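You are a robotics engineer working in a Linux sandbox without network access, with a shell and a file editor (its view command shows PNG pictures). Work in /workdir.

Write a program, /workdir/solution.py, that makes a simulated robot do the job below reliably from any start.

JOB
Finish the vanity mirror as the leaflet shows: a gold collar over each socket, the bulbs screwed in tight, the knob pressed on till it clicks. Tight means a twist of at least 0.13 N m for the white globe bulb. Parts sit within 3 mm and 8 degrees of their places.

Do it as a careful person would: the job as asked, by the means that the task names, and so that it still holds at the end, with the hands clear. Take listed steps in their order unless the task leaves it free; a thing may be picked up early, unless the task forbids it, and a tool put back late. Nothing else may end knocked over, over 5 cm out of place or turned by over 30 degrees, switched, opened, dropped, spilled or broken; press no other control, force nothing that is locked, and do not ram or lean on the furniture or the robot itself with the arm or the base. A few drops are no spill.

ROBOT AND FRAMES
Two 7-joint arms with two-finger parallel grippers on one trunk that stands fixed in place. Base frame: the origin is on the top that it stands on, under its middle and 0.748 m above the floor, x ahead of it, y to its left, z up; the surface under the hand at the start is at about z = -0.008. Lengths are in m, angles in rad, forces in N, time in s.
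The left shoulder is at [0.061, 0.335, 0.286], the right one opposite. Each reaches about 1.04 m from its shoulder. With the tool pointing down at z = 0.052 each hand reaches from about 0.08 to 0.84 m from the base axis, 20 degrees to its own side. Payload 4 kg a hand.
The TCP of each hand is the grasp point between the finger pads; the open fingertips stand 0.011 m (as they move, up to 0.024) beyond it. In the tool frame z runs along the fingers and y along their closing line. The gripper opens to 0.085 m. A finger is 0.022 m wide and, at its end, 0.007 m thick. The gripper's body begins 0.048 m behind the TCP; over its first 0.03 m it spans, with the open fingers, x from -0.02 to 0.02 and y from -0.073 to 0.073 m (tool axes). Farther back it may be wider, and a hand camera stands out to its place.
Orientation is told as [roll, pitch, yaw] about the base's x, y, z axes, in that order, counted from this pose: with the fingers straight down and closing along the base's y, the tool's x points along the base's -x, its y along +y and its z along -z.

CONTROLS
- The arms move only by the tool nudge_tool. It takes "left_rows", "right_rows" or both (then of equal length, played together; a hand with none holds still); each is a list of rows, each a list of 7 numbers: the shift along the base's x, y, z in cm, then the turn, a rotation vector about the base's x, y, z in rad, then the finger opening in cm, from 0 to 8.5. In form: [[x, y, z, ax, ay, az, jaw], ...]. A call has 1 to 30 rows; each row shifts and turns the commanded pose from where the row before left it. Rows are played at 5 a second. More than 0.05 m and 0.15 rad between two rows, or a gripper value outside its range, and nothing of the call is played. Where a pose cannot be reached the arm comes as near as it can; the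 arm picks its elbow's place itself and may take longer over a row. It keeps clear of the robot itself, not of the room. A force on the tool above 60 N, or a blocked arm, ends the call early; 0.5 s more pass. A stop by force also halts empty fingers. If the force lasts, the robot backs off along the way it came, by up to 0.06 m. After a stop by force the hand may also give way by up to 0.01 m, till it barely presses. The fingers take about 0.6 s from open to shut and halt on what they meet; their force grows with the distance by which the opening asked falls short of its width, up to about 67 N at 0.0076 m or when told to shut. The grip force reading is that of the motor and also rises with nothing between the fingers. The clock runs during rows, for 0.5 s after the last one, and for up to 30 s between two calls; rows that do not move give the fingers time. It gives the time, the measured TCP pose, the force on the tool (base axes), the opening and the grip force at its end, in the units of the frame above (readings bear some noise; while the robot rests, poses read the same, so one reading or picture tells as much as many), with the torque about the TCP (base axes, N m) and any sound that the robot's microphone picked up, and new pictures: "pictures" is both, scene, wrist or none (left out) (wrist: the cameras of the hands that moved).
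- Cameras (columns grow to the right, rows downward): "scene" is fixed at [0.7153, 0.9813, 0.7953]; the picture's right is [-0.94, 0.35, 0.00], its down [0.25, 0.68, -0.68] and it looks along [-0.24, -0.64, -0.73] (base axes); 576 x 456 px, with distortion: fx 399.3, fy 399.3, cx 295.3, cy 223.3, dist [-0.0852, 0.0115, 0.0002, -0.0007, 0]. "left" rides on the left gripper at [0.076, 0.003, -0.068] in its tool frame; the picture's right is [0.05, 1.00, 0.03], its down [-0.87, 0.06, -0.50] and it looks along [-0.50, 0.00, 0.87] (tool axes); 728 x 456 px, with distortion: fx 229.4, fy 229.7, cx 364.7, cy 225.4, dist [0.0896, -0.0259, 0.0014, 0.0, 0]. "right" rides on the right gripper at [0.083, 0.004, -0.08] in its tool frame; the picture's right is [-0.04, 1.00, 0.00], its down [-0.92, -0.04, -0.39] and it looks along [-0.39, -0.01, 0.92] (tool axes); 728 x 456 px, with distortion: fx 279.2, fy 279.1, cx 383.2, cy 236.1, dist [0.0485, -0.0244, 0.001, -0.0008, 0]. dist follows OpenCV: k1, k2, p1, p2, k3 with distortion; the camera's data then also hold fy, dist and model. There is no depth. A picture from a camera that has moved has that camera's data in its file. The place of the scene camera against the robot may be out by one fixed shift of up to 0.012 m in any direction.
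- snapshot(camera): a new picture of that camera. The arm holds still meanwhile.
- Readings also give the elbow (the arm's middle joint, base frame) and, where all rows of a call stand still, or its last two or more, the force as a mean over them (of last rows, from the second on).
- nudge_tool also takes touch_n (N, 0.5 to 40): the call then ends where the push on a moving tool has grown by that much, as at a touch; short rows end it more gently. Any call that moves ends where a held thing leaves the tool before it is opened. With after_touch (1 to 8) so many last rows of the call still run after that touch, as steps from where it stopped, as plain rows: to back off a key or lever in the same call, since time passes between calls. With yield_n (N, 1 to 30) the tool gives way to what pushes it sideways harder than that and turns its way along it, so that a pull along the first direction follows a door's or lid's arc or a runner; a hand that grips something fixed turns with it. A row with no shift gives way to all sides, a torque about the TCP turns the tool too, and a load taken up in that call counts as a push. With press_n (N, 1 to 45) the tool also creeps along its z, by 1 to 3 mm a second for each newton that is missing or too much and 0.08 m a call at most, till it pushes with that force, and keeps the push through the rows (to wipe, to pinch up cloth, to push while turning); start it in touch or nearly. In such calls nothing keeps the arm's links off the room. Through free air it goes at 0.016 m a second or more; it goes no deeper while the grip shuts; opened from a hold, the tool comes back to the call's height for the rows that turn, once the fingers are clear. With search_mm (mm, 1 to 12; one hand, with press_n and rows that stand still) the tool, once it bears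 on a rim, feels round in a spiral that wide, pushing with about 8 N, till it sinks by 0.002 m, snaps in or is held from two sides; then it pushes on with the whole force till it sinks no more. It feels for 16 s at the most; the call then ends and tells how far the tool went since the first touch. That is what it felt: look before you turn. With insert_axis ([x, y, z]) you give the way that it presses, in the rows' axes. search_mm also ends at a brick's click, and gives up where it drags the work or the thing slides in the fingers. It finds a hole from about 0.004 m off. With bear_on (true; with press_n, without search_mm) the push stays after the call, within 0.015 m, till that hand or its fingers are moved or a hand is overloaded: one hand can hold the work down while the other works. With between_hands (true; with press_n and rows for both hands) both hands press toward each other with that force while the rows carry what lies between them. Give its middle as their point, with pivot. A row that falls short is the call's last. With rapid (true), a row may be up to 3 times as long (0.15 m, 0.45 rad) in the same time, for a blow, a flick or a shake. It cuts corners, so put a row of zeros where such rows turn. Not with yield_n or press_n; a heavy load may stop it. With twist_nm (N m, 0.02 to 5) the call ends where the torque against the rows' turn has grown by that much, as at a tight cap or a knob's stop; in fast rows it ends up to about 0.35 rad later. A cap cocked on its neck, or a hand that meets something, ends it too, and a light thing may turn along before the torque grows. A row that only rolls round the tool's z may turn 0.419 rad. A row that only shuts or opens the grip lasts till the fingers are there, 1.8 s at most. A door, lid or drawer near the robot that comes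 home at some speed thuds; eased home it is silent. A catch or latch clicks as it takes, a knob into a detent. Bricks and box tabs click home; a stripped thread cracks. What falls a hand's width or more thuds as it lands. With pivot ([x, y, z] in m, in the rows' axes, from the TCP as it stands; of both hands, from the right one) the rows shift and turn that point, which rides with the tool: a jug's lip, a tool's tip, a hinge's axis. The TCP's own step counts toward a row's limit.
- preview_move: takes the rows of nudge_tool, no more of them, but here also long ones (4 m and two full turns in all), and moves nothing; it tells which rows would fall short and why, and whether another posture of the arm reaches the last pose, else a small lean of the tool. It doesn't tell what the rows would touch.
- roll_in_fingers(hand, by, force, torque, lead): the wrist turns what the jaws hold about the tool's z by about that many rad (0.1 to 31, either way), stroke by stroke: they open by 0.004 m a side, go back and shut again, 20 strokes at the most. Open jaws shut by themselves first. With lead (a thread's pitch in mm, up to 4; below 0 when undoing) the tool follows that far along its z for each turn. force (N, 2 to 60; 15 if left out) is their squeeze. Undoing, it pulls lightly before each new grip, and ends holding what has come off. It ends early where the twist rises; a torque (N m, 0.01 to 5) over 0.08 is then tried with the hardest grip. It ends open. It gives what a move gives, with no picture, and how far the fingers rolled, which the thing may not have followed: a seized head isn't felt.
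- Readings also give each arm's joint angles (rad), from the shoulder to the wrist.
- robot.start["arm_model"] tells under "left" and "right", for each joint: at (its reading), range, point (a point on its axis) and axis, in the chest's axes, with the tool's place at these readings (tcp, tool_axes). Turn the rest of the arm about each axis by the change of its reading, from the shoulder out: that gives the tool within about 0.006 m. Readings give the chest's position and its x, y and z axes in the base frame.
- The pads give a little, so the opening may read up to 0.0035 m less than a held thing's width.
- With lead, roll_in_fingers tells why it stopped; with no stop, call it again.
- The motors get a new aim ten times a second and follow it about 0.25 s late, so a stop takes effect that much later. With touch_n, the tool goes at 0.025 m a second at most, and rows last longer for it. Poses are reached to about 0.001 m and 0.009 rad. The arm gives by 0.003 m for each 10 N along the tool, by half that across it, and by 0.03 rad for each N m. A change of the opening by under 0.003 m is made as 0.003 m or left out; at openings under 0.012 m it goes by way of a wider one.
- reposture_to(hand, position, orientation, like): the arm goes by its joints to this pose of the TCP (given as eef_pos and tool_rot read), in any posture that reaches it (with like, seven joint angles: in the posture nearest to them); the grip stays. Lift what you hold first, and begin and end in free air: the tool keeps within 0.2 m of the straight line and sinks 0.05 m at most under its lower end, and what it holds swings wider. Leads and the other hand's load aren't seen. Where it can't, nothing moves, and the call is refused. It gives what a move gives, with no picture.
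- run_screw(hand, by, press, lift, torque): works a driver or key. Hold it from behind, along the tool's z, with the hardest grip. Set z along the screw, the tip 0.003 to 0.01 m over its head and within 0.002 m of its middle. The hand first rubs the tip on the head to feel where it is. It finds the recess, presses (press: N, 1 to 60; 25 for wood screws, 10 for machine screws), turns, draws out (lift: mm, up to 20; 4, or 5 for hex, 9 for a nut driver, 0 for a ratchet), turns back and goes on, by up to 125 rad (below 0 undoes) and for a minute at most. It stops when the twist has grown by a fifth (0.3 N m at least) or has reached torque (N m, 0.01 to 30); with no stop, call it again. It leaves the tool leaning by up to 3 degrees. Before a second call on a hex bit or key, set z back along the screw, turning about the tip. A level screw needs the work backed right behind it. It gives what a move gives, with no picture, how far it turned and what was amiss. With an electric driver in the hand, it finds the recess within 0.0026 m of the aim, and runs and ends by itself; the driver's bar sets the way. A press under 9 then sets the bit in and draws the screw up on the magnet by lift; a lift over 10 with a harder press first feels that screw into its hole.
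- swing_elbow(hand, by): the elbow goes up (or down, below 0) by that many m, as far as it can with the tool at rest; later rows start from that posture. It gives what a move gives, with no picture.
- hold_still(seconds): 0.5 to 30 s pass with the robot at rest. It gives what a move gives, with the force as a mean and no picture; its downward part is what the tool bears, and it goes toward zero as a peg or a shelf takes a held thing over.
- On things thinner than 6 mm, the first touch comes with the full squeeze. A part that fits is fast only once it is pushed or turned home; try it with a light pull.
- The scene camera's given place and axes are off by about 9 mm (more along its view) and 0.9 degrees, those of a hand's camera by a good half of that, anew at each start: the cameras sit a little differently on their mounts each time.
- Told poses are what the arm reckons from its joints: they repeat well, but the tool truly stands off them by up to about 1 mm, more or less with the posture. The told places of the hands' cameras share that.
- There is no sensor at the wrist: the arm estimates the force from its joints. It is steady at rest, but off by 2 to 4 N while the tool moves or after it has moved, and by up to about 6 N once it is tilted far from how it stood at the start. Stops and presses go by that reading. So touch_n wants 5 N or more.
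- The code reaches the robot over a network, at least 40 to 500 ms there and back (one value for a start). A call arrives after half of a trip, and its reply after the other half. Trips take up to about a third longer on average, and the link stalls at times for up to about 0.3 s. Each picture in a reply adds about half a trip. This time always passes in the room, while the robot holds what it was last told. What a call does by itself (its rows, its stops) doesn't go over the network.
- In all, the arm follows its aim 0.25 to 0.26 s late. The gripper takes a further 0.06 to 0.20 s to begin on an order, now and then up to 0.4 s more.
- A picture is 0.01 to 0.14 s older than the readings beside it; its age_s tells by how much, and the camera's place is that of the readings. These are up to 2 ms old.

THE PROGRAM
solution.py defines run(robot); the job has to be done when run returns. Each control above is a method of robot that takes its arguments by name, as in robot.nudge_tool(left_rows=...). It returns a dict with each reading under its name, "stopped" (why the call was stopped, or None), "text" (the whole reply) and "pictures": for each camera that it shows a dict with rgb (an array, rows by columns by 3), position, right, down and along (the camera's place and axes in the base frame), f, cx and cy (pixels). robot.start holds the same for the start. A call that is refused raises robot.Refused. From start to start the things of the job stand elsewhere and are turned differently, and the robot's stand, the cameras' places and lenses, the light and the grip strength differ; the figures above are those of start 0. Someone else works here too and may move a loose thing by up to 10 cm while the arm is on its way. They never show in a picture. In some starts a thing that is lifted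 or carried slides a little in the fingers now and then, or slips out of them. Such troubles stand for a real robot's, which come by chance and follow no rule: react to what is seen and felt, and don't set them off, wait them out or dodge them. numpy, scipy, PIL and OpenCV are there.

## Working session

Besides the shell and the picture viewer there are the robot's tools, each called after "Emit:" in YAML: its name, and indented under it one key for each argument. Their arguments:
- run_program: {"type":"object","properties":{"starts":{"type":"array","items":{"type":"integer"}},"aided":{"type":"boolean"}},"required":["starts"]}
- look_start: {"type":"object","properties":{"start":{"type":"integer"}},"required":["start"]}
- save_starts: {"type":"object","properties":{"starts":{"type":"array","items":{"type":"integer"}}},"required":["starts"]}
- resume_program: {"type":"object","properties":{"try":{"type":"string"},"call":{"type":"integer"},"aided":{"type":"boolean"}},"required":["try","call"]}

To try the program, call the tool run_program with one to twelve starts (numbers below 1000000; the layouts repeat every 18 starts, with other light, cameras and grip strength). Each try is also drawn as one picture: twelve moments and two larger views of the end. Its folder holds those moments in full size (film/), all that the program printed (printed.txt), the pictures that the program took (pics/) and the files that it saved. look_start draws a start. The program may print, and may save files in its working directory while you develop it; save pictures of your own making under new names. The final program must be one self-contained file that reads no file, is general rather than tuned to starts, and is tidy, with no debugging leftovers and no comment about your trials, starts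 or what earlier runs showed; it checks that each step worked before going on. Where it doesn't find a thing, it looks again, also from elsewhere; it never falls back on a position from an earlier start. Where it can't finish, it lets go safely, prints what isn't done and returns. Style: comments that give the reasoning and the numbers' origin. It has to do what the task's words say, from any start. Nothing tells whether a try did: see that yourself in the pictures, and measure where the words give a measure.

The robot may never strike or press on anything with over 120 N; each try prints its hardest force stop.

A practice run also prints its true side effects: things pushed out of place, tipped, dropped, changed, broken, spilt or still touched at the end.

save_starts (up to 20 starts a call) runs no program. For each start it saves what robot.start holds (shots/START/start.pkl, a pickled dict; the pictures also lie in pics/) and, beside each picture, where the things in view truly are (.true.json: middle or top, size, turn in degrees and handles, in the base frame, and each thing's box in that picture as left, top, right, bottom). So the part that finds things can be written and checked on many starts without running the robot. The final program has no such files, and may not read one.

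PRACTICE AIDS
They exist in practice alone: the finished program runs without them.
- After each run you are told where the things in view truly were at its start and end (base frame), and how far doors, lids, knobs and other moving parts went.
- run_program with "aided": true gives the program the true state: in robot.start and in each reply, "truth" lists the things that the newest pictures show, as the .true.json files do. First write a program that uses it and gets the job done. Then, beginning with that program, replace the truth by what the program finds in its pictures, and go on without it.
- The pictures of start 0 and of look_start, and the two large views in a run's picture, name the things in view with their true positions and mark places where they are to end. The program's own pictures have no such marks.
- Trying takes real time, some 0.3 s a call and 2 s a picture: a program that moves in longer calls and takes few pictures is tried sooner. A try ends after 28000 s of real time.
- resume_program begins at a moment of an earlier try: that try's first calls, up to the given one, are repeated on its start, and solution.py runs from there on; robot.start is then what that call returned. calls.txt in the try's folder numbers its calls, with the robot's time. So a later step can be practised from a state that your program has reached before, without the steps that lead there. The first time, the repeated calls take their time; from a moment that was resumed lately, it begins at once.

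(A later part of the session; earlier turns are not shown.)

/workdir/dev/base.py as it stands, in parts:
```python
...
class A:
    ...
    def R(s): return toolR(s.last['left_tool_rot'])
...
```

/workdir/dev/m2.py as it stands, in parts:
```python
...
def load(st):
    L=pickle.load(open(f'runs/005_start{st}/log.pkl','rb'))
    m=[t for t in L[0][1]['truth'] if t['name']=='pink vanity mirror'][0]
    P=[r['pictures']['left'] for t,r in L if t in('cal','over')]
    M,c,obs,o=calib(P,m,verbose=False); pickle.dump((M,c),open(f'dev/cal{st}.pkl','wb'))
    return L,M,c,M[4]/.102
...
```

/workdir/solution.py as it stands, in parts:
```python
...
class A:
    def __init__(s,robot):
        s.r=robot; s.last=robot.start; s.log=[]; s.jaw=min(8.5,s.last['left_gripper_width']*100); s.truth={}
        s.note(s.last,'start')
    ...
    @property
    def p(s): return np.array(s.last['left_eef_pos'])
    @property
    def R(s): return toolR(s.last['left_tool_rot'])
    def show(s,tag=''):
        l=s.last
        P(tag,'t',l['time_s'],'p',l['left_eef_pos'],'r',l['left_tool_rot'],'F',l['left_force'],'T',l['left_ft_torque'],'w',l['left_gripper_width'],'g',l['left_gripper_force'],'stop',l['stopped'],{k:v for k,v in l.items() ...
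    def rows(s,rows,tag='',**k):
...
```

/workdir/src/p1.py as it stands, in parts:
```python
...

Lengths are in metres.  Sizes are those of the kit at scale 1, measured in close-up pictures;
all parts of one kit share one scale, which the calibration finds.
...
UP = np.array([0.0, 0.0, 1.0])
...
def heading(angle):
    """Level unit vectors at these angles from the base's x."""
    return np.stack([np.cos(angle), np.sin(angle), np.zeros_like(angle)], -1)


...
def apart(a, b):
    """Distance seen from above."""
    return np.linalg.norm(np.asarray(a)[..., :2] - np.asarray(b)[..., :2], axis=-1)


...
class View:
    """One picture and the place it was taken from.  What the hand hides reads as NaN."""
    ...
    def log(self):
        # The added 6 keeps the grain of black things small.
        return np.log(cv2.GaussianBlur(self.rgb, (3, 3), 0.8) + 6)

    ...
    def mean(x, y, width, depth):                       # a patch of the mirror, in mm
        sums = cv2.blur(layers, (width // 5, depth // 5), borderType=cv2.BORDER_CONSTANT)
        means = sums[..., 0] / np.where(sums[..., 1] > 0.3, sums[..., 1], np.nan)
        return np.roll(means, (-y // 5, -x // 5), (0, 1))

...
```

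Emit:
run_program:
  starts: [0,1,2,3,4,5,6,7]
  aided: true

```text
start 0: the program ran to its end; ended at 106 s after 54 calls; force stops 0; side effects: none; picture: runs/009_start0/film.png
truly, at the start (base frame, m): pink vanity mirror middle [0.544, 0.443, 0.015], turned -136.0 degrees; gold bulb collar middle [0.658, 0.675, 0.004], turned -64.0 degrees; gold bulb collar middle [0.724, 0.599, 0.004], turned 96.0 degrees; gold bulb collar middle [0.757, 0.564, 0.004], turned -8.0 degrees; gold bulb collar middle [0.642, 0.622, 0.004], turned 139.0 degrees; gold bulb collar middle [0.675, 0.584, 0.004], turned 72.0 degrees; gold bulb collar middle [0.716, 0.529, 0.004], turned -154.0 degrees; white globe bulb middle [0.316, 0.368, 0.028], turned 157.0 degrees; white globe bulb middle [0.362, 0.304, 0.028], turned 79.0 degrees; white globe bulb middle [0.409, 0.241, 0.028], turned 38.0 degrees; white globe bulb middle [0.264, 0.329, 0.028], turned -88.0 degrees; white globe bulb middle [0.31, 0.266, 0.028], turned 144.0 degrees; white globe bulb middle [0.356, 0.202, 0.028], turned -105.0 degrees; black dimmer knob middle [0.601, 0.666, 0.004], turned 90.0 degrees; grey bulb tray middle [0.336, 0.285, 0.003], turned -144.0 degrees; blue collar tray middle [0.685, 0.616, -0.001], turned -134.0 degrees
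truly, at the end (base frame, m): pink vanity mirror middle [0.544, 0.443, 0.015], turned -136.0 degrees; gold bulb collar middle [0.658, 0.675, 0.004], turned -64.0 degrees; gold bulb collar middle [0.724, 0.599, 0.004], turned 96.0 degrees; gold bulb collar middle [0.757, 0.564, 0.004], turned -8.0 degrees; gold bulb collar middle [0.642, 0.622, 0.004], turned 139.0 degrees; gold bulb collar middle [0.675, 0.584, 0.004], turned 72.0 degrees; gold bulb collar middle [0.716, 0.529, 0.004], turned -154.0 degrees; white globe bulb middle [0.316, 0.369, 0.028], turned 157.0 degrees; white globe bulb middle [0.472, 0.455, 0.044], turned 76.0 degrees; white globe bulb middle [0.409, 0.242, 0.028], turned 39.0 degrees; white globe bulb middle [0.264, 0.331, 0.028], turned -88.0 degrees; white globe bulb middle [0.311, 0.268, 0.028], turned 145.0 degrees; white globe bulb middle [0.357, 0.205, 0.028], turned -105.0 degrees; black dimmer knob middle [0.572, 0.538, 0.028], turned 88.0 degrees; grey bulb tray middle [0.337, 0.287, 0.003], turned -144.0 degrees; vanity mirror leaflet middle [0.719, 0.17, 0.126], turned -132.0 degrees

start 1: the program ran to its end; ended at 106 s after 54 calls; force stops 0; side effects: vanity bulb2 was dropped, not set down; picture: runs/009_start1/film.png
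truly, at the start (base frame, m): pink vanity mirror middle [0.489, 0.549, 0.012], turned -126.0 degrees; gold bulb collar middle [0.641, 0.771, 0.002], turned -60.0 degrees; gold bulb collar middle [0.677, 0.735, 0.002], turned 104.0 degrees; gold bulb collar middle [0.737, 0.692, 0.002], turned 67.0 degrees; gold bulb collar middle [0.593, 0.725, 0.002], turned -76.0 degrees; gold bulb collar middle [0.651, 0.675, 0.002], turned -55.0 degrees; gold bulb collar middle [0.69, 0.64, 0.002], turned 38.0 degrees; white globe bulb middle [0.272, 0.451, 0.026], turned 69.0 degrees; white globe bulb middle [0.338, 0.411, 0.026], turned 28.0 degrees; white globe bulb middle [0.405, 0.372, 0.026], turned -41.0 degrees; white globe bulb middle [0.239, 0.396, 0.026], turned 85.0 degrees; white globe bulb middle [0.306, 0.356, 0.026], turned -154.0 degrees; white globe bulb middle [0.373, 0.317, 0.026], turned 40.0 degrees; black dimmer knob middle [0.582, 0.786, 0.002], turned 102.0 degrees; grey bulb tray middle [0.322, 0.384, 0.001], turned -121.0 degrees
truly, at the end (base frame, m): pink vanity mirror middle [0.489, 0.549, 0.012], turned -126.0 degrees; gold bulb collar middle [0.641, 0.771, 0.002], turned -60.0 degrees; gold bulb collar middle [0.677, 0.735, 0.002], turned 104.0 degrees; gold bulb collar middle [0.737, 0.692, 0.002], turned 67.0 degrees; gold bulb collar middle [0.593, 0.725, 0.002], turned -76.0 degrees; gold bulb collar middle [0.651, 0.675, 0.002], turned -55.0 degrees; gold bulb collar middle [0.69, 0.64, 0.002], turned 38.0 degrees; white globe bulb middle [0.272, 0.451, 0.026], turned 70.0 degrees; white globe bulb middle [0.43, 0.493, 0.048], turned 27.0 degrees; white globe bulb middle [0.406, 0.372, 0.026], turned -40.0 degrees; white globe bulb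 middle [0.239, 0.395, 0.026], turned 85.0 degrees; white globe bulb middle [0.306, 0.356, 0.026], turned -153.0 degrees; white globe bulb middle [0.374, 0.318, 0.026], turned 40.0 degrees; black dimmer knob middle [0.526, 0.645, 0.026], turned 104.0 degrees; grey bulb tray middle [0.323, 0.384, 0.001], turned -120.0 degrees; blue collar tray middle [0.65, 0.737, -0.004], turned -131.0 degrees

start 2: the program ran to its end; ended at 108 s after 54 calls; force stops 0; side effects: none; picture: runs/009_start2/film.png
truly, at the start (base frame, m): pink vanity mirror middle [0.538, 0.468, 0.022], turned -133.0 degrees; gold bulb collar middle [0.595, 0.751, 0.011], turned 81.0 degrees; gold bulb collar middle [0.659, 0.712, 0.011], turned -93.0 degrees; gold bulb collar middle [0.723, 0.647, 0.011], turned -41.0 degrees; gold bulb collar middle [0.556, 0.7, 0.011], turned 103.0 degrees; gold bulb collar middle [0.61, 0.646, 0.011], turned 122.0 degrees; gold bulb collar middle [0.685, 0.604, 0.011], turned 121.0 degrees; white globe bulb middle [0.28, 0.416, 0.036], turned 127.0 degrees; white globe bulb middle [0.342, 0.366, 0.036], turned -130.0 degrees; white globe bulb middle [0.405, 0.315, 0.036], turned 28.0 degrees; white globe bulb middle [0.238, 0.365, 0.036], turned -40.0 degrees; white globe bulb middle [0.301, 0.314, 0.036], turned -128.0 degrees; white globe bulb middle [0.363, 0.263, 0.036], turned -49.0 degrees; black dimmer knob middle [0.527, 0.753, 0.011], turned -62.0 degrees; purple pyjama t-shirt middle [0.272, 0.079, 0.029], its own corners (two of the hem, then the upper outer ends) [[0.306, -0.027, 0.005], [0.168, 0.05, 0.005], [0.219, 0.047, 0.018], [0.35, 0.057, 0.004]], the middle of its top edge [0.223, 0.141, 0.004], 22% lying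 open; blue collar tray middle [0.617, 0.693, 0.005], turned -126.0 degrees
truly, at the end (base frame, m): pink vanity mirror middle [0.538, 0.468, 0.022], turned -133.0 degrees; gold bulb collar middle [0.595, 0.751, 0.011], turned 81.0 degrees; gold bulb collar middle [0.659, 0.712, 0.011], turned -93.0 degrees; gold bulb collar middle [0.723, 0.647, 0.011], turned -41.0 degrees; gold bulb collar middle [0.556, 0.7, 0.011], turned 103.0 degrees; gold bulb collar middle [0.61, 0.646, 0.011], turned 122.0 degrees; gold bulb collar middle [0.685, 0.604, 0.011], turned 121.0 degrees; white globe bulb middle [0.279, 0.416, 0.036], turned 127.0 degrees; white globe bulb middle [0.521, 0.486, 0.058], turned 35.0 degrees; white globe bulb middle [0.405, 0.314, 0.036], turned 28.0 degrees; white globe bulb middle [0.237, 0.364, 0.036], turned -40.0 degrees; white globe bulb middle [0.3, 0.313, 0.036], turned -128.0 degrees; white globe bulb middle [0.363, 0.262, 0.036], turned -49.0 degrees; black dimmer knob middle [0.531, 0.582, 0.036], turned -61.0 degrees; grey bulb tray middle [0.321, 0.339, 0.01], turned -129.0 degrees; vanity mirror leaflet middle [0.708, 0.271, 0.122], turned -127.0 degrees

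start 3: the program ran to its end; ended at 125 s after 54 calls; force stops 0; side effects: vanity knob was dropped, not set down; picture: runs/009_start3/film.png
truly, at the start (base frame, m): pink vanity mirror middle [0.573, 0.483, 0.015], turned -125.0 degrees; gold bulb collar middle [0.625, 0.763, 0.005], turned 13.0 degrees; gold bulb collar middle [0.676, 0.707, 0.005], turned -17.0 degrees; gold bulb collar middle [0.728, 0.701, 0.005], turned -167.0 degrees; gold bulb collar middle [0.587, 0.702, 0.005], turned -3.0 degrees; gold bulb collar middle [0.647, 0.665, 0.005], turned 74.0 degrees; gold bulb collar middle [0.708, 0.643, 0.005], turned -20.0 degrees; white globe bulb middle [0.39, 0.392, 0.028], turned -145.0 degrees; white globe bulb middle [0.44, 0.336, 0.028], turned -134.0 degrees; white globe bulb middle [0.49, 0.28, 0.028], turned -27.0 degrees; white globe bulb middle [0.344, 0.35, 0.028], turned 165.0 degrees; white globe bulb middle [0.394, 0.295, 0.028], turned -134.0 degrees; white globe bulb middle [0.444, 0.239, 0.028], turned -17.0 degrees; black dimmer knob middle [0.546, 0.734, 0.005], turned -157.0 degrees; purple pyjama t-shirt middle [0.309, 0.092, 0.024], its own corners (two of the hem, then the upper outer ends) [[0.344, -0.014, -0.001], [0.206, 0.064, 0.0], [0.257, 0.061, 0.013], [0.388, 0.07, -0.001]], the middle of its top edge [0.262, 0.155, -0.001], 21% lying open; white laundry basket middle [0.298, 0.078, 0.026], turned -39.0 degrees
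truly, at the end (base frame, m): pink vanity mirror middle [0.573, 0.483, 0.015], turned -125.0 degrees; gold bulb collar middle [0.625, 0.763, 0.005], turned 13.0 degrees; gold bulb collar middle [0.676, 0.707, 0.005], turned -17.0 degrees; gold bulb collar middle [0.728, 0.701, 0.005], turned -167.0 degrees; gold bulb collar middle [0.587, 0.702, 0.005], turned -3.0 degrees; gold bulb collar middle [0.647, 0.665, 0.005], turned 74.0 degrees; gold bulb collar middle [0.708, 0.643, 0.005], turned -20.0 degrees; white globe bulb middle [0.39, 0.392, 0.028], turned -144.0 degrees; white globe bulb middle [0.521, 0.426, 0.049], turned -135.0 degrees; white globe bulb middle [0.491, 0.281, 0.028], turned -27.0 degrees; white globe bulb middle [0.344, 0.351, 0.028], turned 166.0 degrees; white globe bulb middle [0.394, 0.295, 0.028], turned -133.0 degrees; white globe bulb middle [0.445, 0.24, 0.028], turned -17.0 degrees; black dimmer knob middle [0.562, 0.584, 0.028], turned -158.0 degrees; grey bulb tray middle [0.417, 0.316, 0.004], turned -138.0 degrees; vanity mirror leaflet middle [0.777, 0.303, 0.13], turned -124.0 degrees

start 4: the program ran to its end; ended at 131 s after 54 calls; force stops 0; side effects: vanity bulb2 was dropped, not set down; picture: runs/009_start4/film.png
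truly, at the start (base frame, m): pink vanity mirror middle [0.494, 0.484, 0.015], turned -40.0 degrees; gold bulb collar middle [0.652, 0.704, 0.003], turned -40.0 degrees; gold bulb collar middle [0.667, 0.647, 0.003], turned 162.0 degrees; gold bulb collar middle [0.723, 0.619, 0.003], turned 82.0 degrees; gold bulb collar middle [0.569, 0.675, 0.003], turned 78.0 degrees; gold bulb collar middle [0.627, 0.609, 0.003], turned -53.0 degrees; gold bulb collar middle [0.696, 0.554, 0.003], turned -38.0 degrees; white globe bulb middle [0.348, 0.367, 0.029], turned 79.0 degrees; white globe bulb middle [0.407, 0.309, 0.029], turned 149.0 degrees; white globe bulb middle [0.467, 0.25, 0.029], turned 160.0 degrees; white globe bulb middle [0.3, 0.318, 0.029], turned 9.0 degrees; white globe bulb middle [0.359, 0.26, 0.029], turned -34.0 degrees; white globe bulb middle [0.419, 0.202, 0.029], turned 44.0 degrees; black dimmer knob middle [0.571, 0.727, 0.004], turned 14.0 degrees; purple pyjama t-shirt middle [0.268, 0.061, 0.021], its own corners (two of the hem, then the upper outer ends) [[0.3, -0.045, -0.003], [0.164, 0.035, -0.003], [0.215, 0.031, 0.01], [0.347, 0.037, -0.004]], the middle of its top edge [0.222, 0.125, -0.004], 22% lying open; white laundry basket middle [0.256, 0.047, 0.019], turned -40.0 degrees
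truly, at the end (base frame, m): pink vanity mirror middle [0.494, 0.484, 0.015], turned -40.0 degrees; gold bulb collar middle [0.652, 0.704, 0.003], turned -40.0 degrees; gold bulb collar middle [0.667, 0.647, 0.003], turned 162.0 degrees; gold bulb collar middle [0.723, 0.619, 0.003], turned 82.0 degrees; gold bulb collar middle [0.569, 0.675, 0.003], turned 78.0 degrees; gold bulb collar middle [0.627, 0.609, 0.003], turned -53.0 degrees; gold bulb collar middle [0.696, 0.554, 0.003], turned -38.0 degrees; white globe bulb middle [0.348, 0.367, 0.029], turned 79.0 degrees; white globe bulb middle [0.46, 0.414, 0.053], turned 146.0 degrees; white globe bulb middle [0.467, 0.251, 0.029], turned 161.0 degrees; white globe bulb middle [0.3, 0.318, 0.029], turned 9.0 degrees; white globe bulb middle [0.359, 0.26, 0.029], turned -34.0 degrees; white globe bulb middle [0.42, 0.202, 0.029], turned 44.0 degrees; black dimmer knob middle [0.532, 0.575, 0.031], turned 17.0 degrees; grey bulb tray middle [0.383, 0.284, 0.003], turned -134.0 degrees; purple pyjama t-shirt middle [0.268, 0.061, 0.021], its own corners (two of the hem, then the upper outer ends) [[0.3, -0.045, -0.003], [0.164, 0.035, -0.003], [0.215, 0.031, 0.01], [0.347, 0.037, -0.004]], the middle of its top edge [0.222, 0.125, -0.004], 22% lying open

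start 5: the program ran to its end; ended at 114 s after 54 calls; force stops 0; side effects: none; picture: runs/009_start5/film.png
truly, at the start (base frame, m): pink vanity mirror middle [0.596, 0.449, 0.014], turned -136.0 degrees; gold bulb collar middle [0.696, 0.702, 0.003], turned -84.0 degrees; gold bulb collar middle [0.753, 0.663, 0.003], turned 134.0 degrees; gold bulb collar middle [0.804, 0.572, 0.003], turned 93.0 degrees; gold bulb collar middle [0.655, 0.668, 0.003], turned 42.0 degrees; gold bulb collar middle [0.728, 0.605, 0.003], turned 15.0 degrees; gold bulb collar middle [0.746, 0.547, 0.003], turned -142.0 degrees; white globe bulb middle [0.393, 0.377, 0.027], turned 37.0 degrees; white globe bulb middle [0.434, 0.31, 0.027], turned -168.0 degrees; white globe bulb middle [0.476, 0.243, 0.027], turned 117.0 degrees; white globe bulb middle [0.338, 0.342, 0.027], turned 150.0 degrees; white globe bulb middle [0.379, 0.276, 0.027], turned -23.0 degrees; white globe bulb middle [0.421, 0.209, 0.027], turned 32.0 degrees; black dimmer knob middle [0.636, 0.721, 0.003], turned -176.0 degrees; blue collar tray middle [0.715, 0.651, -0.003], turned -141.0 degrees; purple pyjama t-shirt middle [0.3, 0.081, 0.021], its own corners (two of the hem, then the upper outer ends) [[0.323, -0.028, -0.003], [0.194, 0.064, -0.003], [0.244, 0.056, 0.01], [0.376, 0.05, -0.004]], the middle of its top edge [0.259, 0.148, -0.003], 21% lying open
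truly, at the end (base frame, m): pink vanity mirror middle [0.596, 0.449, 0.014], turned -136.0 degrees; gold bulb collar middle [0.696, 0.702, 0.003], turned -84.0 degrees; gold bulb collar middle [0.753, 0.663, 0.003], turned 134.0 degrees; gold bulb collar middle [0.804, 0.572, 0.003], turned 93.0 degrees; gold bulb collar middle [0.655, 0.668, 0.003], turned 42.0 degrees; gold bulb collar middle [0.728, 0.605, 0.003], turned 15.0 degrees; gold bulb collar middle [0.746, 0.547, 0.003], turned -142.0 degrees; white globe bulb middle [0.392, 0.377, 0.027], turned 37.0 degrees; white globe bulb middle [0.631, 0.425, 0.036], turned 114.0 degrees; white globe bulb middle [0.476, 0.244, 0.027], turned 117.0 degrees; white globe bulb middle [0.337, 0.342, 0.027], turned 150.0 degrees; white globe bulb middle [0.379, 0.276, 0.027], turned -23.0 degrees; white globe bulb middle [0.421, 0.209, 0.027], turned 33.0 degrees; black dimmer knob middle [0.626, 0.556, 0.031], turned 61.0 degrees; grey bulb tray middle [0.406, 0.293, 0.002], turned -148.0 degrees; vanity mirror leaflet middle [0.845, 0.276, 0.127], turned -134.0 degrees

start 6: the program ran to its end; ended at 103 s after 54 calls; force stops 0; side effects: vanity knob was dropped, not set down; picture: runs/009_start6/film.png
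truly, at the start (base frame, m): pink vanity mirror middle [0.52, 0.417, 0.016], turned -132.0 degrees; gold bulb collar middle [0.687, 0.645, 0.005], turned -108.0 degrees; gold bulb collar middle [0.712, 0.598, 0.005], turned 174.0 degrees; gold bulb collar middle [0.763, 0.567, 0.005], turned 38.0 degrees; gold bulb collar middle [0.651, 0.607, 0.005], turned -87.0 degrees; gold bulb collar middle [0.684, 0.546, 0.005], turned -144.0 degrees; gold bulb collar middle [0.713, 0.504, 0.005], turned 9.0 degrees; white globe bulb middle [0.308, 0.332, 0.03], turned 57.0 degrees; white globe bulb middle [0.374, 0.283, 0.03], turned -112.0 degrees; white globe bulb middle [0.439, 0.233, 0.03], turned -176.0 degrees; white globe bulb middle [0.268, 0.278, 0.03], turned -88.0 degrees; white globe bulb middle [0.333, 0.229, 0.03], turned 120.0 degrees; white globe bulb middle [0.398, 0.179, 0.03], turned -98.0 degrees; black dimmer knob middle [0.608, 0.648, 0.006], turned -39.0 degrees; purple pyjama t-shirt middle [0.258, 0.045, 0.023], its own corners (two of the hem, then the upper outer ends) [[0.283, -0.063, -0.002], [0.152, 0.026, -0.002], [0.203, 0.019, 0.012], [0.334, 0.017, -0.002]], the middle of its top edge [0.215, 0.112, -0.002], 21% lying open; white laundry basket middle [0.245, 0.032, 0.022], turned -43.0 degrees
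truly, at the end (base frame, m): pink vanity mirror middle [0.52, 0.417, 0.016], turned -132.0 degrees; gold bulb collar middle [0.687, 0.645, 0.005], turned -108.0 degrees; gold bulb collar middle [0.712, 0.598, 0.005], turned 174.0 degrees; gold bulb collar middle [0.763, 0.567, 0.005], turned 38.0 degrees; gold bulb collar middle [0.651, 0.607, 0.005], turned -87.0 degrees; gold bulb collar middle [0.684, 0.546, 0.005], turned -144.0 degrees; gold bulb collar middle [0.713, 0.504, 0.005], turned 9.0 degrees; white globe bulb middle [0.308, 0.332, 0.03], turned 57.0 degrees; white globe bulb middle [0.417, 0.373, 0.038], turned -44.0 degrees; white globe bulb middle [0.439, 0.233, 0.03], turned -177.0 degrees; white globe bulb middle [0.268, 0.278, 0.03], turned -88.0 degrees; white globe bulb middle [0.333, 0.229, 0.03], turned 120.0 degrees; white globe bulb middle [0.398, 0.178, 0.03], turned -98.0 degrees; black dimmer knob middle [0.556, 0.509, 0.03], turned -36.0 degrees; grey bulb tray middle [0.353, 0.256, 0.004], turned -127.0 degrees; purple pyjama t-shirt middle [0.258, 0.045, 0.023], its own corners (two of the hem, then the upper outer ends) [[0.283, -0.063, -0.002], [0.152, 0.026, -0.002], [0.203, 0.019, 0.012], [0.334, 0.017, -0.002]], the middle of its top edge [0.215, 0.112, -0.002], 21% lying open

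start 7: the program ran to its end; ended at 110 s after 54 calls; force stops 0; side effects: vanity knob was dropped, not set down; picture: runs/009_start7/film.png
truly, at the start (base frame, m): pink vanity mirror middle [0.547, 0.488, 0.012], turned -124.0 degrees; gold bulb collar middle [0.604, 0.754, 0.002], turned 126.0 degrees; gold bulb collar middle [0.652, 0.714, 0.002], turned 89.0 degrees; gold bulb collar middle [0.735, 0.66, 0.002], turned 51.0 degrees; gold bulb collar middle [0.582, 0.707, 0.002], turned -129.0 degrees; gold bulb collar middle [0.62, 0.655, 0.002], turned 109.0 degrees; gold bulb collar middle [0.679, 0.633, 0.002], turned 57.0 degrees; white globe bulb middle [0.369, 0.349, 0.025], turned 32.0 degrees; white globe bulb middle [0.433, 0.309, 0.025], turned -162.0 degrees; white globe bulb middle [0.497, 0.269, 0.025], turned -8.0 degrees; white globe bulb middle [0.336, 0.297, 0.025], turned 150.0 degrees; white globe bulb middle [0.4, 0.257, 0.025], turned 7.0 degrees; white globe bulb middle [0.463, 0.217, 0.025], turned 58.0 degrees; black dimmer knob middle [0.553, 0.738, 0.002], turned -5.0 degrees; purple pyjama t-shirt middle [0.297, 0.066, 0.021], its own corners (two of the hem, then the upper outer ends) [[0.333, -0.039, -0.004], [0.194, 0.037, -0.004], [0.245, 0.035, 0.009], [0.376, 0.045, -0.004]], the middle of its top edge [0.249, 0.128, -0.004], 22% lying open; white laundry basket middle [0.286, 0.052, 0.023], turned -38.0 degrees
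truly, at the end (base frame, m): pink vanity mirror middle [0.547, 0.488, 0.012], turned -124.0 degrees; gold bulb collar middle [0.604, 0.754, 0.002], turned 126.0 degrees; gold bulb collar middle [0.652, 0.714, 0.002], turned 89.0 degrees; gold bulb collar middle [0.735, 0.66, 0.002], turned 51.0 degrees; gold bulb collar middle [0.582, 0.707, 0.002], turned -129.0 degrees; gold bulb collar middle [0.62, 0.655, 0.002], turned 109.0 degrees; gold bulb collar middle [0.679, 0.633, 0.002], turned 57.0 degrees; white globe bulb middle [0.369, 0.35, 0.025], turned 32.0 degrees; white globe bulb middle [0.56, 0.539, 0.033], turned 44.0 degrees; white globe bulb middle [0.497, 0.27, 0.025], turned -9.0 degrees; white globe bulb middle [0.336, 0.297, 0.025], turned 150.0 degrees; white globe bulb middle [0.4, 0.257, 0.025], turned 7.0 degrees; white globe bulb middle [0.463, 0.216, 0.025], turned 58.0 degrees; black dimmer knob middle [0.548, 0.588, 0.025], turned -6.0 degrees; grey bulb tray middle [0.416, 0.283, 0.001], turned -122.0 degrees; purple pyjama t-shirt middle [0.297, 0.066, 0.021], its own corners (two of the hem, then the upper outer ends) [[0.333, -0.039, -0.004], [0.194, 0.037, -0.004], [0.245, 0.035, 0.009], [0.376, 0.045, -0.004]], the middle of its top edge [0.249, 0.128, -0.004], 22% lying open
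```

```bash
cd /workdir && for s in 0 1 2 3 4 5 6 7; do echo "== $s"; grep -v '^  end' runs/009_start$s/dbg.txt | awk '{ $3="";$4=""; print}' | python3 -c "
import sys,re
ref=None
for l in sys.stdin:
    m=re.search(r'\[(.*?)\] tilt (\S+)',l)
    if not m: print(l.strip()); continue
    v=[float(x) for x in m[1].split()]+[float(m[2])]
    if ' grip ' in l: ref=v; g=l; print('   g',re.search(r' w .*',l)[0][:20],'t',m[2],end=''); continue
    if ' let ' in l: continue
    if max(abs(a-b) for a,b in zip(v,ref))>1.3: print('\n',g.strip(),'\n',l.strip()); ref=v
"; echo; grep '^  end' runs/009_start$s/dbg.txt | tail -2 | sed 's/.*name.: .\(.....\).*tilt/\1 tilt/'; done
```

```text
== 0
   g  w 0.0236 g 24.5 Non t 0   g  w 0.0376 g 20.5 Non t 0
 white grip   [-0. 0.3 19.1] tilt 0 yaw 38.0 w 0.0376 g 20.5 None 
 white up   [ 0.4 -0.9 17.6] tilt 4 yaw 38.0 w 0.0376 g 20.1 None
   g  w 0.0384 g 55.6 Non t 0   g  w 0.0236 g 56.6 Non t 0   g  w 0.0388 g 26.0 Non t 0
black tilt': 0, 'foot_top_z': [0.02, 0.037]}
white tilt': 110, 'foot_top_z': [0.008, 0.079]}
== 1
   g  w 0.0231 g 23.1 Non t 0   g  w 0.038 g 16.8 None t 0   g  w 0.038 g 40.4 None t 0   g  w 0.0229 g 44.8 Non t 0   g  w 0.0384 g 19.0 Non t 0
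black tilt': 0, 'foot_top_z': [0.017, 0.034]}
white tilt': 0, 'foot_top_z': [0.017, 0.078]}
== 2
   g  w 0.024 g 30.0 None t 0   g  w 0.04 g 25.5 None t 0   g  w 0.0396 g 38.9 Non t 0   g  w 0.024 g 45.0 None t 0   g  w 0.0396 g 20.6 Non t 0
black tilt': 0, 'foot_top_z': [0.027, 0.044]}
white tilt': 153, 'foot_top_z': [0.017, 0.099]}
== 3
   g  w 0.0223 g 34.9 Non t 0   g  w 0.0371 g 27.9 Non t 0   g  w 0.0368 g 51.4 Non t 0   g  w 0.0223 g 60.4 Non t 0   g  w 0.0371 g 28.3 Non t 0
black tilt': 0, 'foot_top_z': [0.02, 0.036]}
white tilt': 1, 'foot_top_z': [0.02, 0.079]}
== 4
   g  w 0.0248 g 39.9 Non t 0   g  w 0.0408 g 22.4 Non t 0   g  w 0.0413 g 71.9 Non t 0   g  w 0.0248 g 76.5 Non t 0   g  w 0.0408 g 22.9 Non t 0
black tilt': 0, 'foot_top_z': [0.022, 0.04]}
white tilt': 0, 'foot_top_z': [0.02, 0.085]}
== 5
   g  w 0.0234 g 29.8 Non t 0   g  w 0.0385 g 24.2 Non t 0   g  w 0.0381 g 76.7 Non t 1   g  w 0.0234 g 75.2 Non t 0   g  w 0.0385 g 26.2 Non t 1
black tilt': 90, 'foot_top_z': [0.015, 0.046]}
white tilt': 73, 'foot_top_z': [0.003, 0.069]}
== 6
   g  w 0.0243 g 21.9 Non t 0   g  w 0.04 g 21.6 None t 0   g  w 0.0403 g 45.6 Non t 0   g  w 0.0243 g 52.1 Non t 0   g  w 0.0397 g 16.5 Non t 0
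black tilt': 0, 'foot_top_z': [0.022, 0.039]}
white tilt': 73, 'foot_top_z': [0.001, 0.075]}
== 7
   g  w 0.0223 g 21.7 Non t 0   g  w 0.0373 g 17.1 Non t 2   g  w 0.0368 g 48.7 Non t 0   g  w 0.0223 g 52.5 Non t 0   g  w 0.0368 g 17.1 Non t 0
black tilt': 0, 'foot_top_z': [0.017, 0.033]}
white tilt': 73, 'foot_top_z': [0.001, 0.066]}
```

```bash
cd /workdir && cat > src/p2.py <<'E'


# ---------------------------------------------------------------------------------- moving

# From the arm's model: the wrist lies 0.3095 behind the TCP and keeps between 0.243 and 0.735
# from the shoulder.  About a centimetre is left at either end.
SHOULDER = np.array([0.06, 0.33, 0.286])
WRIST = np.array([0, 0, -0.3095])
REACH = (0.255, 0.724)
OPEN = 0.085


class Setback(Exception):
    """A step went wrong and has to start over."""


def tool_axes(yaw, lean):
    """The hand leans only about its closing line, so the pads stay square to upright parts.

    A positive lean raises the camera and puts the wrist on the side that yaw points to.
    """
    return Rotation.from_euler("yz", [lean, yaw]).as_matrix() @ np.diag([-1.0, 1.0, -1.0])


def bearing(place):
    return np.arctan2(place[1] - SHOULDER[1], place[0] - SHOULDER[0])


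@dataclass(frozen=True)
class Pose:
    tcp: np.ndarray
    yaw: float
    lean: float = 0.0

    @classmethod
    def putting(cls, point, place, yaw, lean=0.0):
        """The pose that puts a point, given in the tool's axes, at a place."""
        return cls(place - tool_axes(yaw, lean) @ point, yaw, lean)

    def carrying(self, points):
        return self.tcp + points @ tool_axes(self.yaw, self.lean).T

    def shifted(self, shift):
        return replace(self, tcp=self.tcp + shift)

    def at_height(self, z):
        return self.shifted((z - self.tcp[2]) * UP)

    def reachable(self):
        wrist = self.carrying(WRIST)
        # The last joint is at its stop where the yaw equals the arm's bearing; how the elbow
        # swings moves that by some 0.3 rad.
        return (REACH[0] <= np.linalg.norm(wrist - SHOULDER) <= REACH[1]
                and 0.5 < bearing(wrist) - self.yaw < 2 * np.pi - 0.5)

    def within_reach(self):
        """This pose, moved level toward the shoulder or from it as far as the arm needs."""
        wrist = self.carrying(WRIST)
        near, far = np.sqrt(np.maximum(np.square(REACH) - (wrist[2] - SHOULDER[2]) ** 2, 0.03))
        radius = apart(wrist, SHOULDER)
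        return self.shifted((np.clip(radius, near, far) - radius) * heading(bearing(wrist)))


class Arm:
    """The left arm.  Rows count from the commanded pose, which is not told, so it is tracked."""

    def __init__(self, robot):
        self.robot = robot
        self.reply = robot.start
        self.mount = np.zeros(6)
        self.opening = OPEN
        self.aim = Pose(self.tcp, self.reply["left_tool_rot"][2], self.reply["left_tool_rot"][1])
        self.aim_axes = self.axes

    @property
    def tcp(self):
        return np.array(self.reply["left_eef_pos"])

    @property
    def axes(self):
        turn = Rotation.from_euler("xyz", self.reply["left_tool_rot"])
        return turn.as_matrix() @ tool_axes(0, 0)

    @property
    def width(self):
        return self.reply["left_gripper_width"]

    @property
    def push(self):
        return self.reply["left_force"][2]

    @property
    def twist(self):
        return self.reply["left_ft_torque"][2]

    def view(self):
        """The picture that came with the last reply."""
        return View(self.reply["pictures"]["left"], self.mount, (self.tcp, self.axes, self.width))

    def move(self, *goals, opening=None, step=0.03, turn=0.14, look=False, **guard):
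        """Goes through the goals by rows of step and turn; True if it was stopped on the way."""
        path = [self.aim]
        for goal in goals:
            start = path[-1]
            shift, yaw, lean = goal.tcp - start.tcp, goal.yaw - start.yaw, goal.lean - start.lean
            count = int(max(np.linalg.norm(shift) / step, np.hypot(yaw, lean) / turn)) + 1
            path += [Pose(start.tcp + part * shift, start.yaw + part * yaw,
                          start.lean + part * lean) for part in np.arange(1, count + 1) / count]
            if np.linalg.norm(shift[:2]) > 0.02 or abs(yaw) > 0.2 and (start.lean or goal.lean):
                path[-count:-1] = [pose.within_reach() for pose in path[-count:-1]]
        # Still rows let the arm come to rest for a picture, or give the fingers their time.
        path += [path[-1]] * (2 if look or not goals else 0)
        if opening is not None:
            self.opening = opening
        for first in range(1, len(path), 30):
            if self.play(path[first:first + 30], look and first + 30 >= len(path), guard):
                return True
        return False

    def play(self, poses, look, guard):
        rows, tcp, axes = [], self.aim.tcp, self.aim_axes
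        for pose in poses:
            wanted = tool_axes(pose.yaw, pose.lean)
            turn = Rotation.from_matrix(wanted @ axes.T).as_rotvec()
            rows.append([float(v) for v in (*(pose.tcp - tcp) * 100, *turn, self.opening * 100)])
            tcp, axes = pose.tcp, wanted
        self.reply = self.robot.nudge_tool(left_rows=rows, pictures="wrist" if look else "none",
                                           **guard)
        stopped = self.reply["stopped"] is not None or apart(self.tcp, tcp) > 0.01
        if stopped:
            nearest = min(poses, key=lambda pose: np.linalg.norm(
                tool_axes(pose.yaw, pose.lean) - self.axes))
            self.aim, self.aim_axes = replace(nearest, tcp=self.tcp), self.axes
        else:
            # Readings scatter by 0.4 mm about the command, so they correct it only in part,
            # and not at all while a load bends the arm.
            gain = 0.3 if abs(self.push) < 5 and not guard else 0.0
            error = Rotation.from_matrix(self.axes @ axes.T).as_rotvec()
            self.aim = poses[-1].shifted(gain * (self.tcp - tcp))
            self.aim_axes = Rotation.from_rotvec(gain * error).as_matrix() @ axes
        if stopped and not guard:
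            raise Setback("the arm was stopped on its way")
        return stopped
E
cat > dev/e7.py <<'E'

import pickle
def run(robot):
    a=Arm(robot); log=[]
    rng=np.random.default_rng(0)
    def mv(tag,*g,**k):
        a.move(*g,touch_n=40,**k) if tag=='touch' else a.move(*g,**k)
        log.append((tag,a.cum.copy(),a.cumR.copy(),a.tcp,a.axes,a.reply['left_force'],a.reply['left_ft_torque'],a.reply['left_joint angles'],a.aim.yaw,a.aim.lean,a.reply.get("left joints allow a turn about the tool's z of"),a.reply['time_s']))
    a.cum=a.tcp; a.cumR=a.axes
    class Rb:
        def nudge_tool(s,left_rows,**k):
            for r in left_rows: a.cum=a.cum+np.array(r[:3])/100; a.cumR=Rotation.from_rotvec(r[3:6]).as_matrix()@a.cumR
            return robot.nudge_tool(left_rows=left_rows,**k)
    a.robot=Rb()
    for p,yaw,lean in [((.5,.5,.17),-.7,0),((.7,.65,.14),-2.5,0),((.76,.65,.14),-2.7,.25),((.55,.5,.15),-4.5,0),((.26,.36,.14),-.6,.25),((.45,.45,.15),-2,0)]:
        P=Pose(np.array(p),yaw,lean); print(P.reachable())
        mv('far',P); mv('rest'); mv('rest')
        mv('down',P.shifted(-.03*UP)); mv('rest')
        for i in range(3): mv('touch',a.aim.shifted(-.004*UP),step=.002)
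        for i in range(8): mv('small',a.aim.shifted(np.array([.0003,.0003,0])*(1 if i<4 else -1)))
    pickle.dump(log,open('log.pkl','wb'))
E
cat src/p1.py src/p2.py dev/e7.py | sed 's/gain = 0.3 if/gain = 0.0 if/' > solution.py
```

```text
(no output)
```

Emit:
run_program:
  starts: [0]
  aided: true

```text
start 0: the program ran to its end; ended at 100 s after 96 calls; force stops 0; side effects: none; picture: runs/010_start0/film.png
truly, at the start (base frame, m): pink vanity mirror middle [0.544, 0.443, 0.015], turned -136.0 degrees; gold bulb collar middle [0.658, 0.675, 0.004], turned -64.0 degrees; gold bulb collar middle [0.724, 0.599, 0.004], turned 96.0 degrees; gold bulb collar middle [0.757, 0.564, 0.004], turned -8.0 degrees; gold bulb collar middle [0.642, 0.622, 0.004], turned 139.0 degrees; gold bulb collar middle [0.675, 0.584, 0.004], turned 72.0 degrees; gold bulb collar middle [0.716, 0.529, 0.004], turned -154.0 degrees; white globe bulb middle [0.316, 0.368, 0.028], turned 157.0 degrees; white globe bulb middle [0.362, 0.304, 0.028], turned 79.0 degrees; white globe bulb middle [0.409, 0.241, 0.028], turned 38.0 degrees; white globe bulb middle [0.264, 0.329, 0.028], turned -88.0 degrees; white globe bulb middle [0.31, 0.266, 0.028], turned 144.0 degrees; white globe bulb middle [0.356, 0.202, 0.028], turned -105.0 degrees; black dimmer knob middle [0.601, 0.666, 0.004], turned 90.0 degrees; grey bulb tray middle [0.336, 0.285, 0.003], turned -144.0 degrees; blue collar tray middle [0.685, 0.616, -0.001], turned -134.0 degrees
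truly, at the end (base frame, m): pink vanity mirror middle [0.544, 0.443, 0.015], turned -136.0 degrees; gold bulb collar middle [0.658, 0.675, 0.004], turned -64.0 degrees; gold bulb collar middle [0.724, 0.599, 0.004], turned 96.0 degrees; gold bulb collar middle [0.757, 0.564, 0.004], turned -8.0 degrees; gold bulb collar middle [0.642, 0.622, 0.004], turned 139.0 degrees; gold bulb collar middle [0.675, 0.584, 0.004], turned 72.0 degrees; gold bulb collar middle [0.716, 0.529, 0.004], turned -154.0 degrees; white globe bulb middle [0.316, 0.368, 0.028], turned 157.0 degrees; white globe bulb middle [0.362, 0.304, 0.028], turned 79.0 degrees; white globe bulb middle [0.409, 0.241, 0.028], turned 38.0 degrees; white globe bulb middle [0.264, 0.329, 0.028], turned -88.0 degrees; white globe bulb middle [0.31, 0.266, 0.028], turned 144.0 degrees; white globe bulb middle [0.356, 0.202, 0.028], turned -105.0 degrees; black dimmer knob middle [0.601, 0.666, 0.004], turned 90.0 degrees; grey bulb tray middle [0.336, 0.285, 0.003], turned -144.0 degrees; blue collar tray middle [0.685, 0.616, -0.001], turned -134.0 degrees
True
False
True
True
True
True
```

```bash
cd /workdir && python3 - <<'E'
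import pickle,numpy as np
from scipy.spatial.transform import Rotation as R
np.set_printoptions(precision=1,suppress=True,linewidth=200,sign=' ',floatmode='fixed')
L=pickle.load(open('runs/010_start0/log.pkl','rb'))
for i,(tag,c,cR,p,A,F,T,j,yaw,lean,al,t) in enumerate(L):
    if i<16 or 48<=i<64 or tag=='far': print(tag[:3],(p-c)*1e3,R.from_matrix(A@cR.T).as_rotvec()*1e3,np.array(F),T[2],*([np.array(j),'az-yaw-pi %.2f'%(np.arctan2(p[1]-.33,p[0]-.06)-yaw-np.pi),al] if tag=='far' else []))
E=np.array([(l[3]-l[1])*1e3 for l in L]); print(E.mean(0),E.std(0)*10,np.diff(E,axis=0).std(0)*10)
E
```

```text
far [ 0.1 -0.1  0.0] [ 0.2 -2.8 -3.0] [ 1.8  0.6  0.3] -0.03 [-0.0  0.5  0.5  1.6 -0.3  1.0 -1.8] az-yaw-pi -2.07 [6.109, -1.92]
res [-0.2 -0.2  0.4] [ 0.4 -4.2  0.0] [ 1.8  0.5  0.3] -0.06
res [-0.2 -0.2  0.3] [ 0.4 -4.2  0.0] [ 1.8  0.5  0.4] -0.07
dow [ 0.1  0.3 -0.3] [ 0.1 -1.4  0.0] [ 0.7  0.7 -0.7] -0.01
res [ 0.0  0.2  0.0] [ 0.1 -1.4  0.0] [ 0.8  1.0 -0.5] -0.03
tou [ 0.3  0.1  0.0] [ 0.1 -1.4  0.0] [ 0.3  0.0 -0.4] -0.07
tou [ 0.3 -0.1  0.1] [ 0.1 -1.4  0.0] [ 0.3 -0.6 -1.0] -0.09
tou [ 0.4  0.2  0.5] [ 0.1 -1.4  0.0] [ 0.4 -0.7 -0.7] -0.16
sma [ 0.2  0.0  0.7] [ 0.1 -1.4  0.0] [ 0.4 -0.7 -0.6] -0.16
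sma [ 0.3  0.5  0.9] [ 0.1 -1.4  0.0] [ 0.4 -0.4 -0.9] -0.1
sma [ 0.0  0.2  0.8] [ 0.1 -1.4  0.0] [ 0.3 -0.5 -0.9] -0.12
sma [-0.3 -0.1  0.9] [ 0.1 -1.4  0.0] [ 0.4 -0.5 -0.8] -0.11
sma [ 0.1  0.2  0.9] [ 0.1 -1.4  0.0] [ 0.3 -0.6 -0.7] -0.11
sma [ 0.4  0.5  0.9] [ 0.1 -1.4  0.0] [ 0.4 -0.5 -0.8] -0.11
sma [ 0.3 -0.3  0.8] [ 0.1 -1.4  0.0] [ 0.2 -0.1 -0.7] -0.11
sma [ 0.6  0.0  0.9] [ 0.1 -1.4  0.0] [ 0.1  0.0 -0.6] -0.12
far [-0.1 -0.3 -0.3] [ 0.4  2.8  1.0] [ 0.5  0.8  0.3] -0.03 [-0.5  1.3  0.1  0.1 -0.1  1.7 -0.2] az-yaw-pi -0.18 [3.142, -2.793]
far [ 0.0 -0.5  0.0] [-3.4  7.2  3.0] [ 0.9  0.6  0.1] -0.17 [-0.4  1.1  0.1  0.5 -0.1  1.3  0.0] az-yaw-pi -0.01 [3.142, -3.142]
far [-0.7  0.6  1.0] [ 0.6 -2.9  3.8] [ 1.1 -0.6 -0.1] -0.16 [-0.6  0.7 -0.4  1.5  0.3  1.0  1.5] az-yaw-pi 1.69 [2.094, -5.585]
res [ 0.1  0.3  1.0] [ 0.6 -2.9  3.8] [ 1.3 -0.6  0.2] -0.17
res [ 0.1  0.3  1.0] [ 0.6 -2.9  3.8] [ 1.3 -0.5  0.1] -0.17
dow [-0.2 -0.2  0.6] [ 0.6 -2.9  3.8] [ 0.9  0.6  0.1] 0.12
res [-0.4  0.0  1.0] [ 0.6 -2.9  3.8] [ 0.8  0.7  0.1] 0.13
tou [-0.1 -0.1  0.7] [ 0.6 -2.9  3.8] [ 0.9  0.9 -0.6] 0.06
tou [-0.1  0.1  0.9] [ 0.6 -2.9  3.8] [ 0.7  1.3  0.3] 0.14
tou [-0.2 -0.1  1.4] [ 0.6 -2.9  3.8] [ 0.8  1.8 -0.2] 0.13
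sma [-0.4  0.5  1.3] [ 0.6 -2.9  3.8] [ 0.5  1.7 -0.3] 0.07
sma [-0.8  0.1  1.1] [ 0.6 -2.9  3.8] [ 0.6  1.7  0.0] 0.07
sma [-1.1 -0.2  1.2] [ 0.6 -2.9  3.8] [ 0.5  1.5 -0.1] 0.06
sma [ 0.1  0.3  1.0] [ 0.6 -2.9  3.8] [ 0.6  1.3 -0.4] 0.01
sma [ 0.3  0.6  0.9] [ 0.6 -2.9  3.8] [ 0.6  1.3 -0.4] 0.01
sma [-0.6 -0.1  1.1] [ 0.6 -2.9  3.8] [ 0.6  1.5 -0.3] 0.0
sma [-0.2  0.3  1.1] [ 0.6 -2.9  3.8] [ 0.6  1.6 -0.5] -0.01
sma [-0.5 -0.3  0.8] [ 0.6 -2.9  3.8] [ 0.5  1.9 -0.7] -0.01
far [-1.6 -0.1 -0.4] [ 0.2 -4.9  6.3] [ 0.7  0.7  0.2] -0.1 [ 0.7  0.2  0.8  2.4 -0.0  0.8 -2.4] az-yaw-pi -2.39 [5.934, -2.443]
far [-1.0  0.5 -0.5] [-0.6  3.6 -2.0] [ 0.3  0.3  0.7] -0.1 [-0.1  0.4  0.3  1.9 -0.2  0.9 -0.7] az-yaw-pi -0.84 [5.061, -3.316]
[-0.3  0.0  0.4] [ 8.0  3.9  5.1] [ 4.5  4.1  3.8]
```

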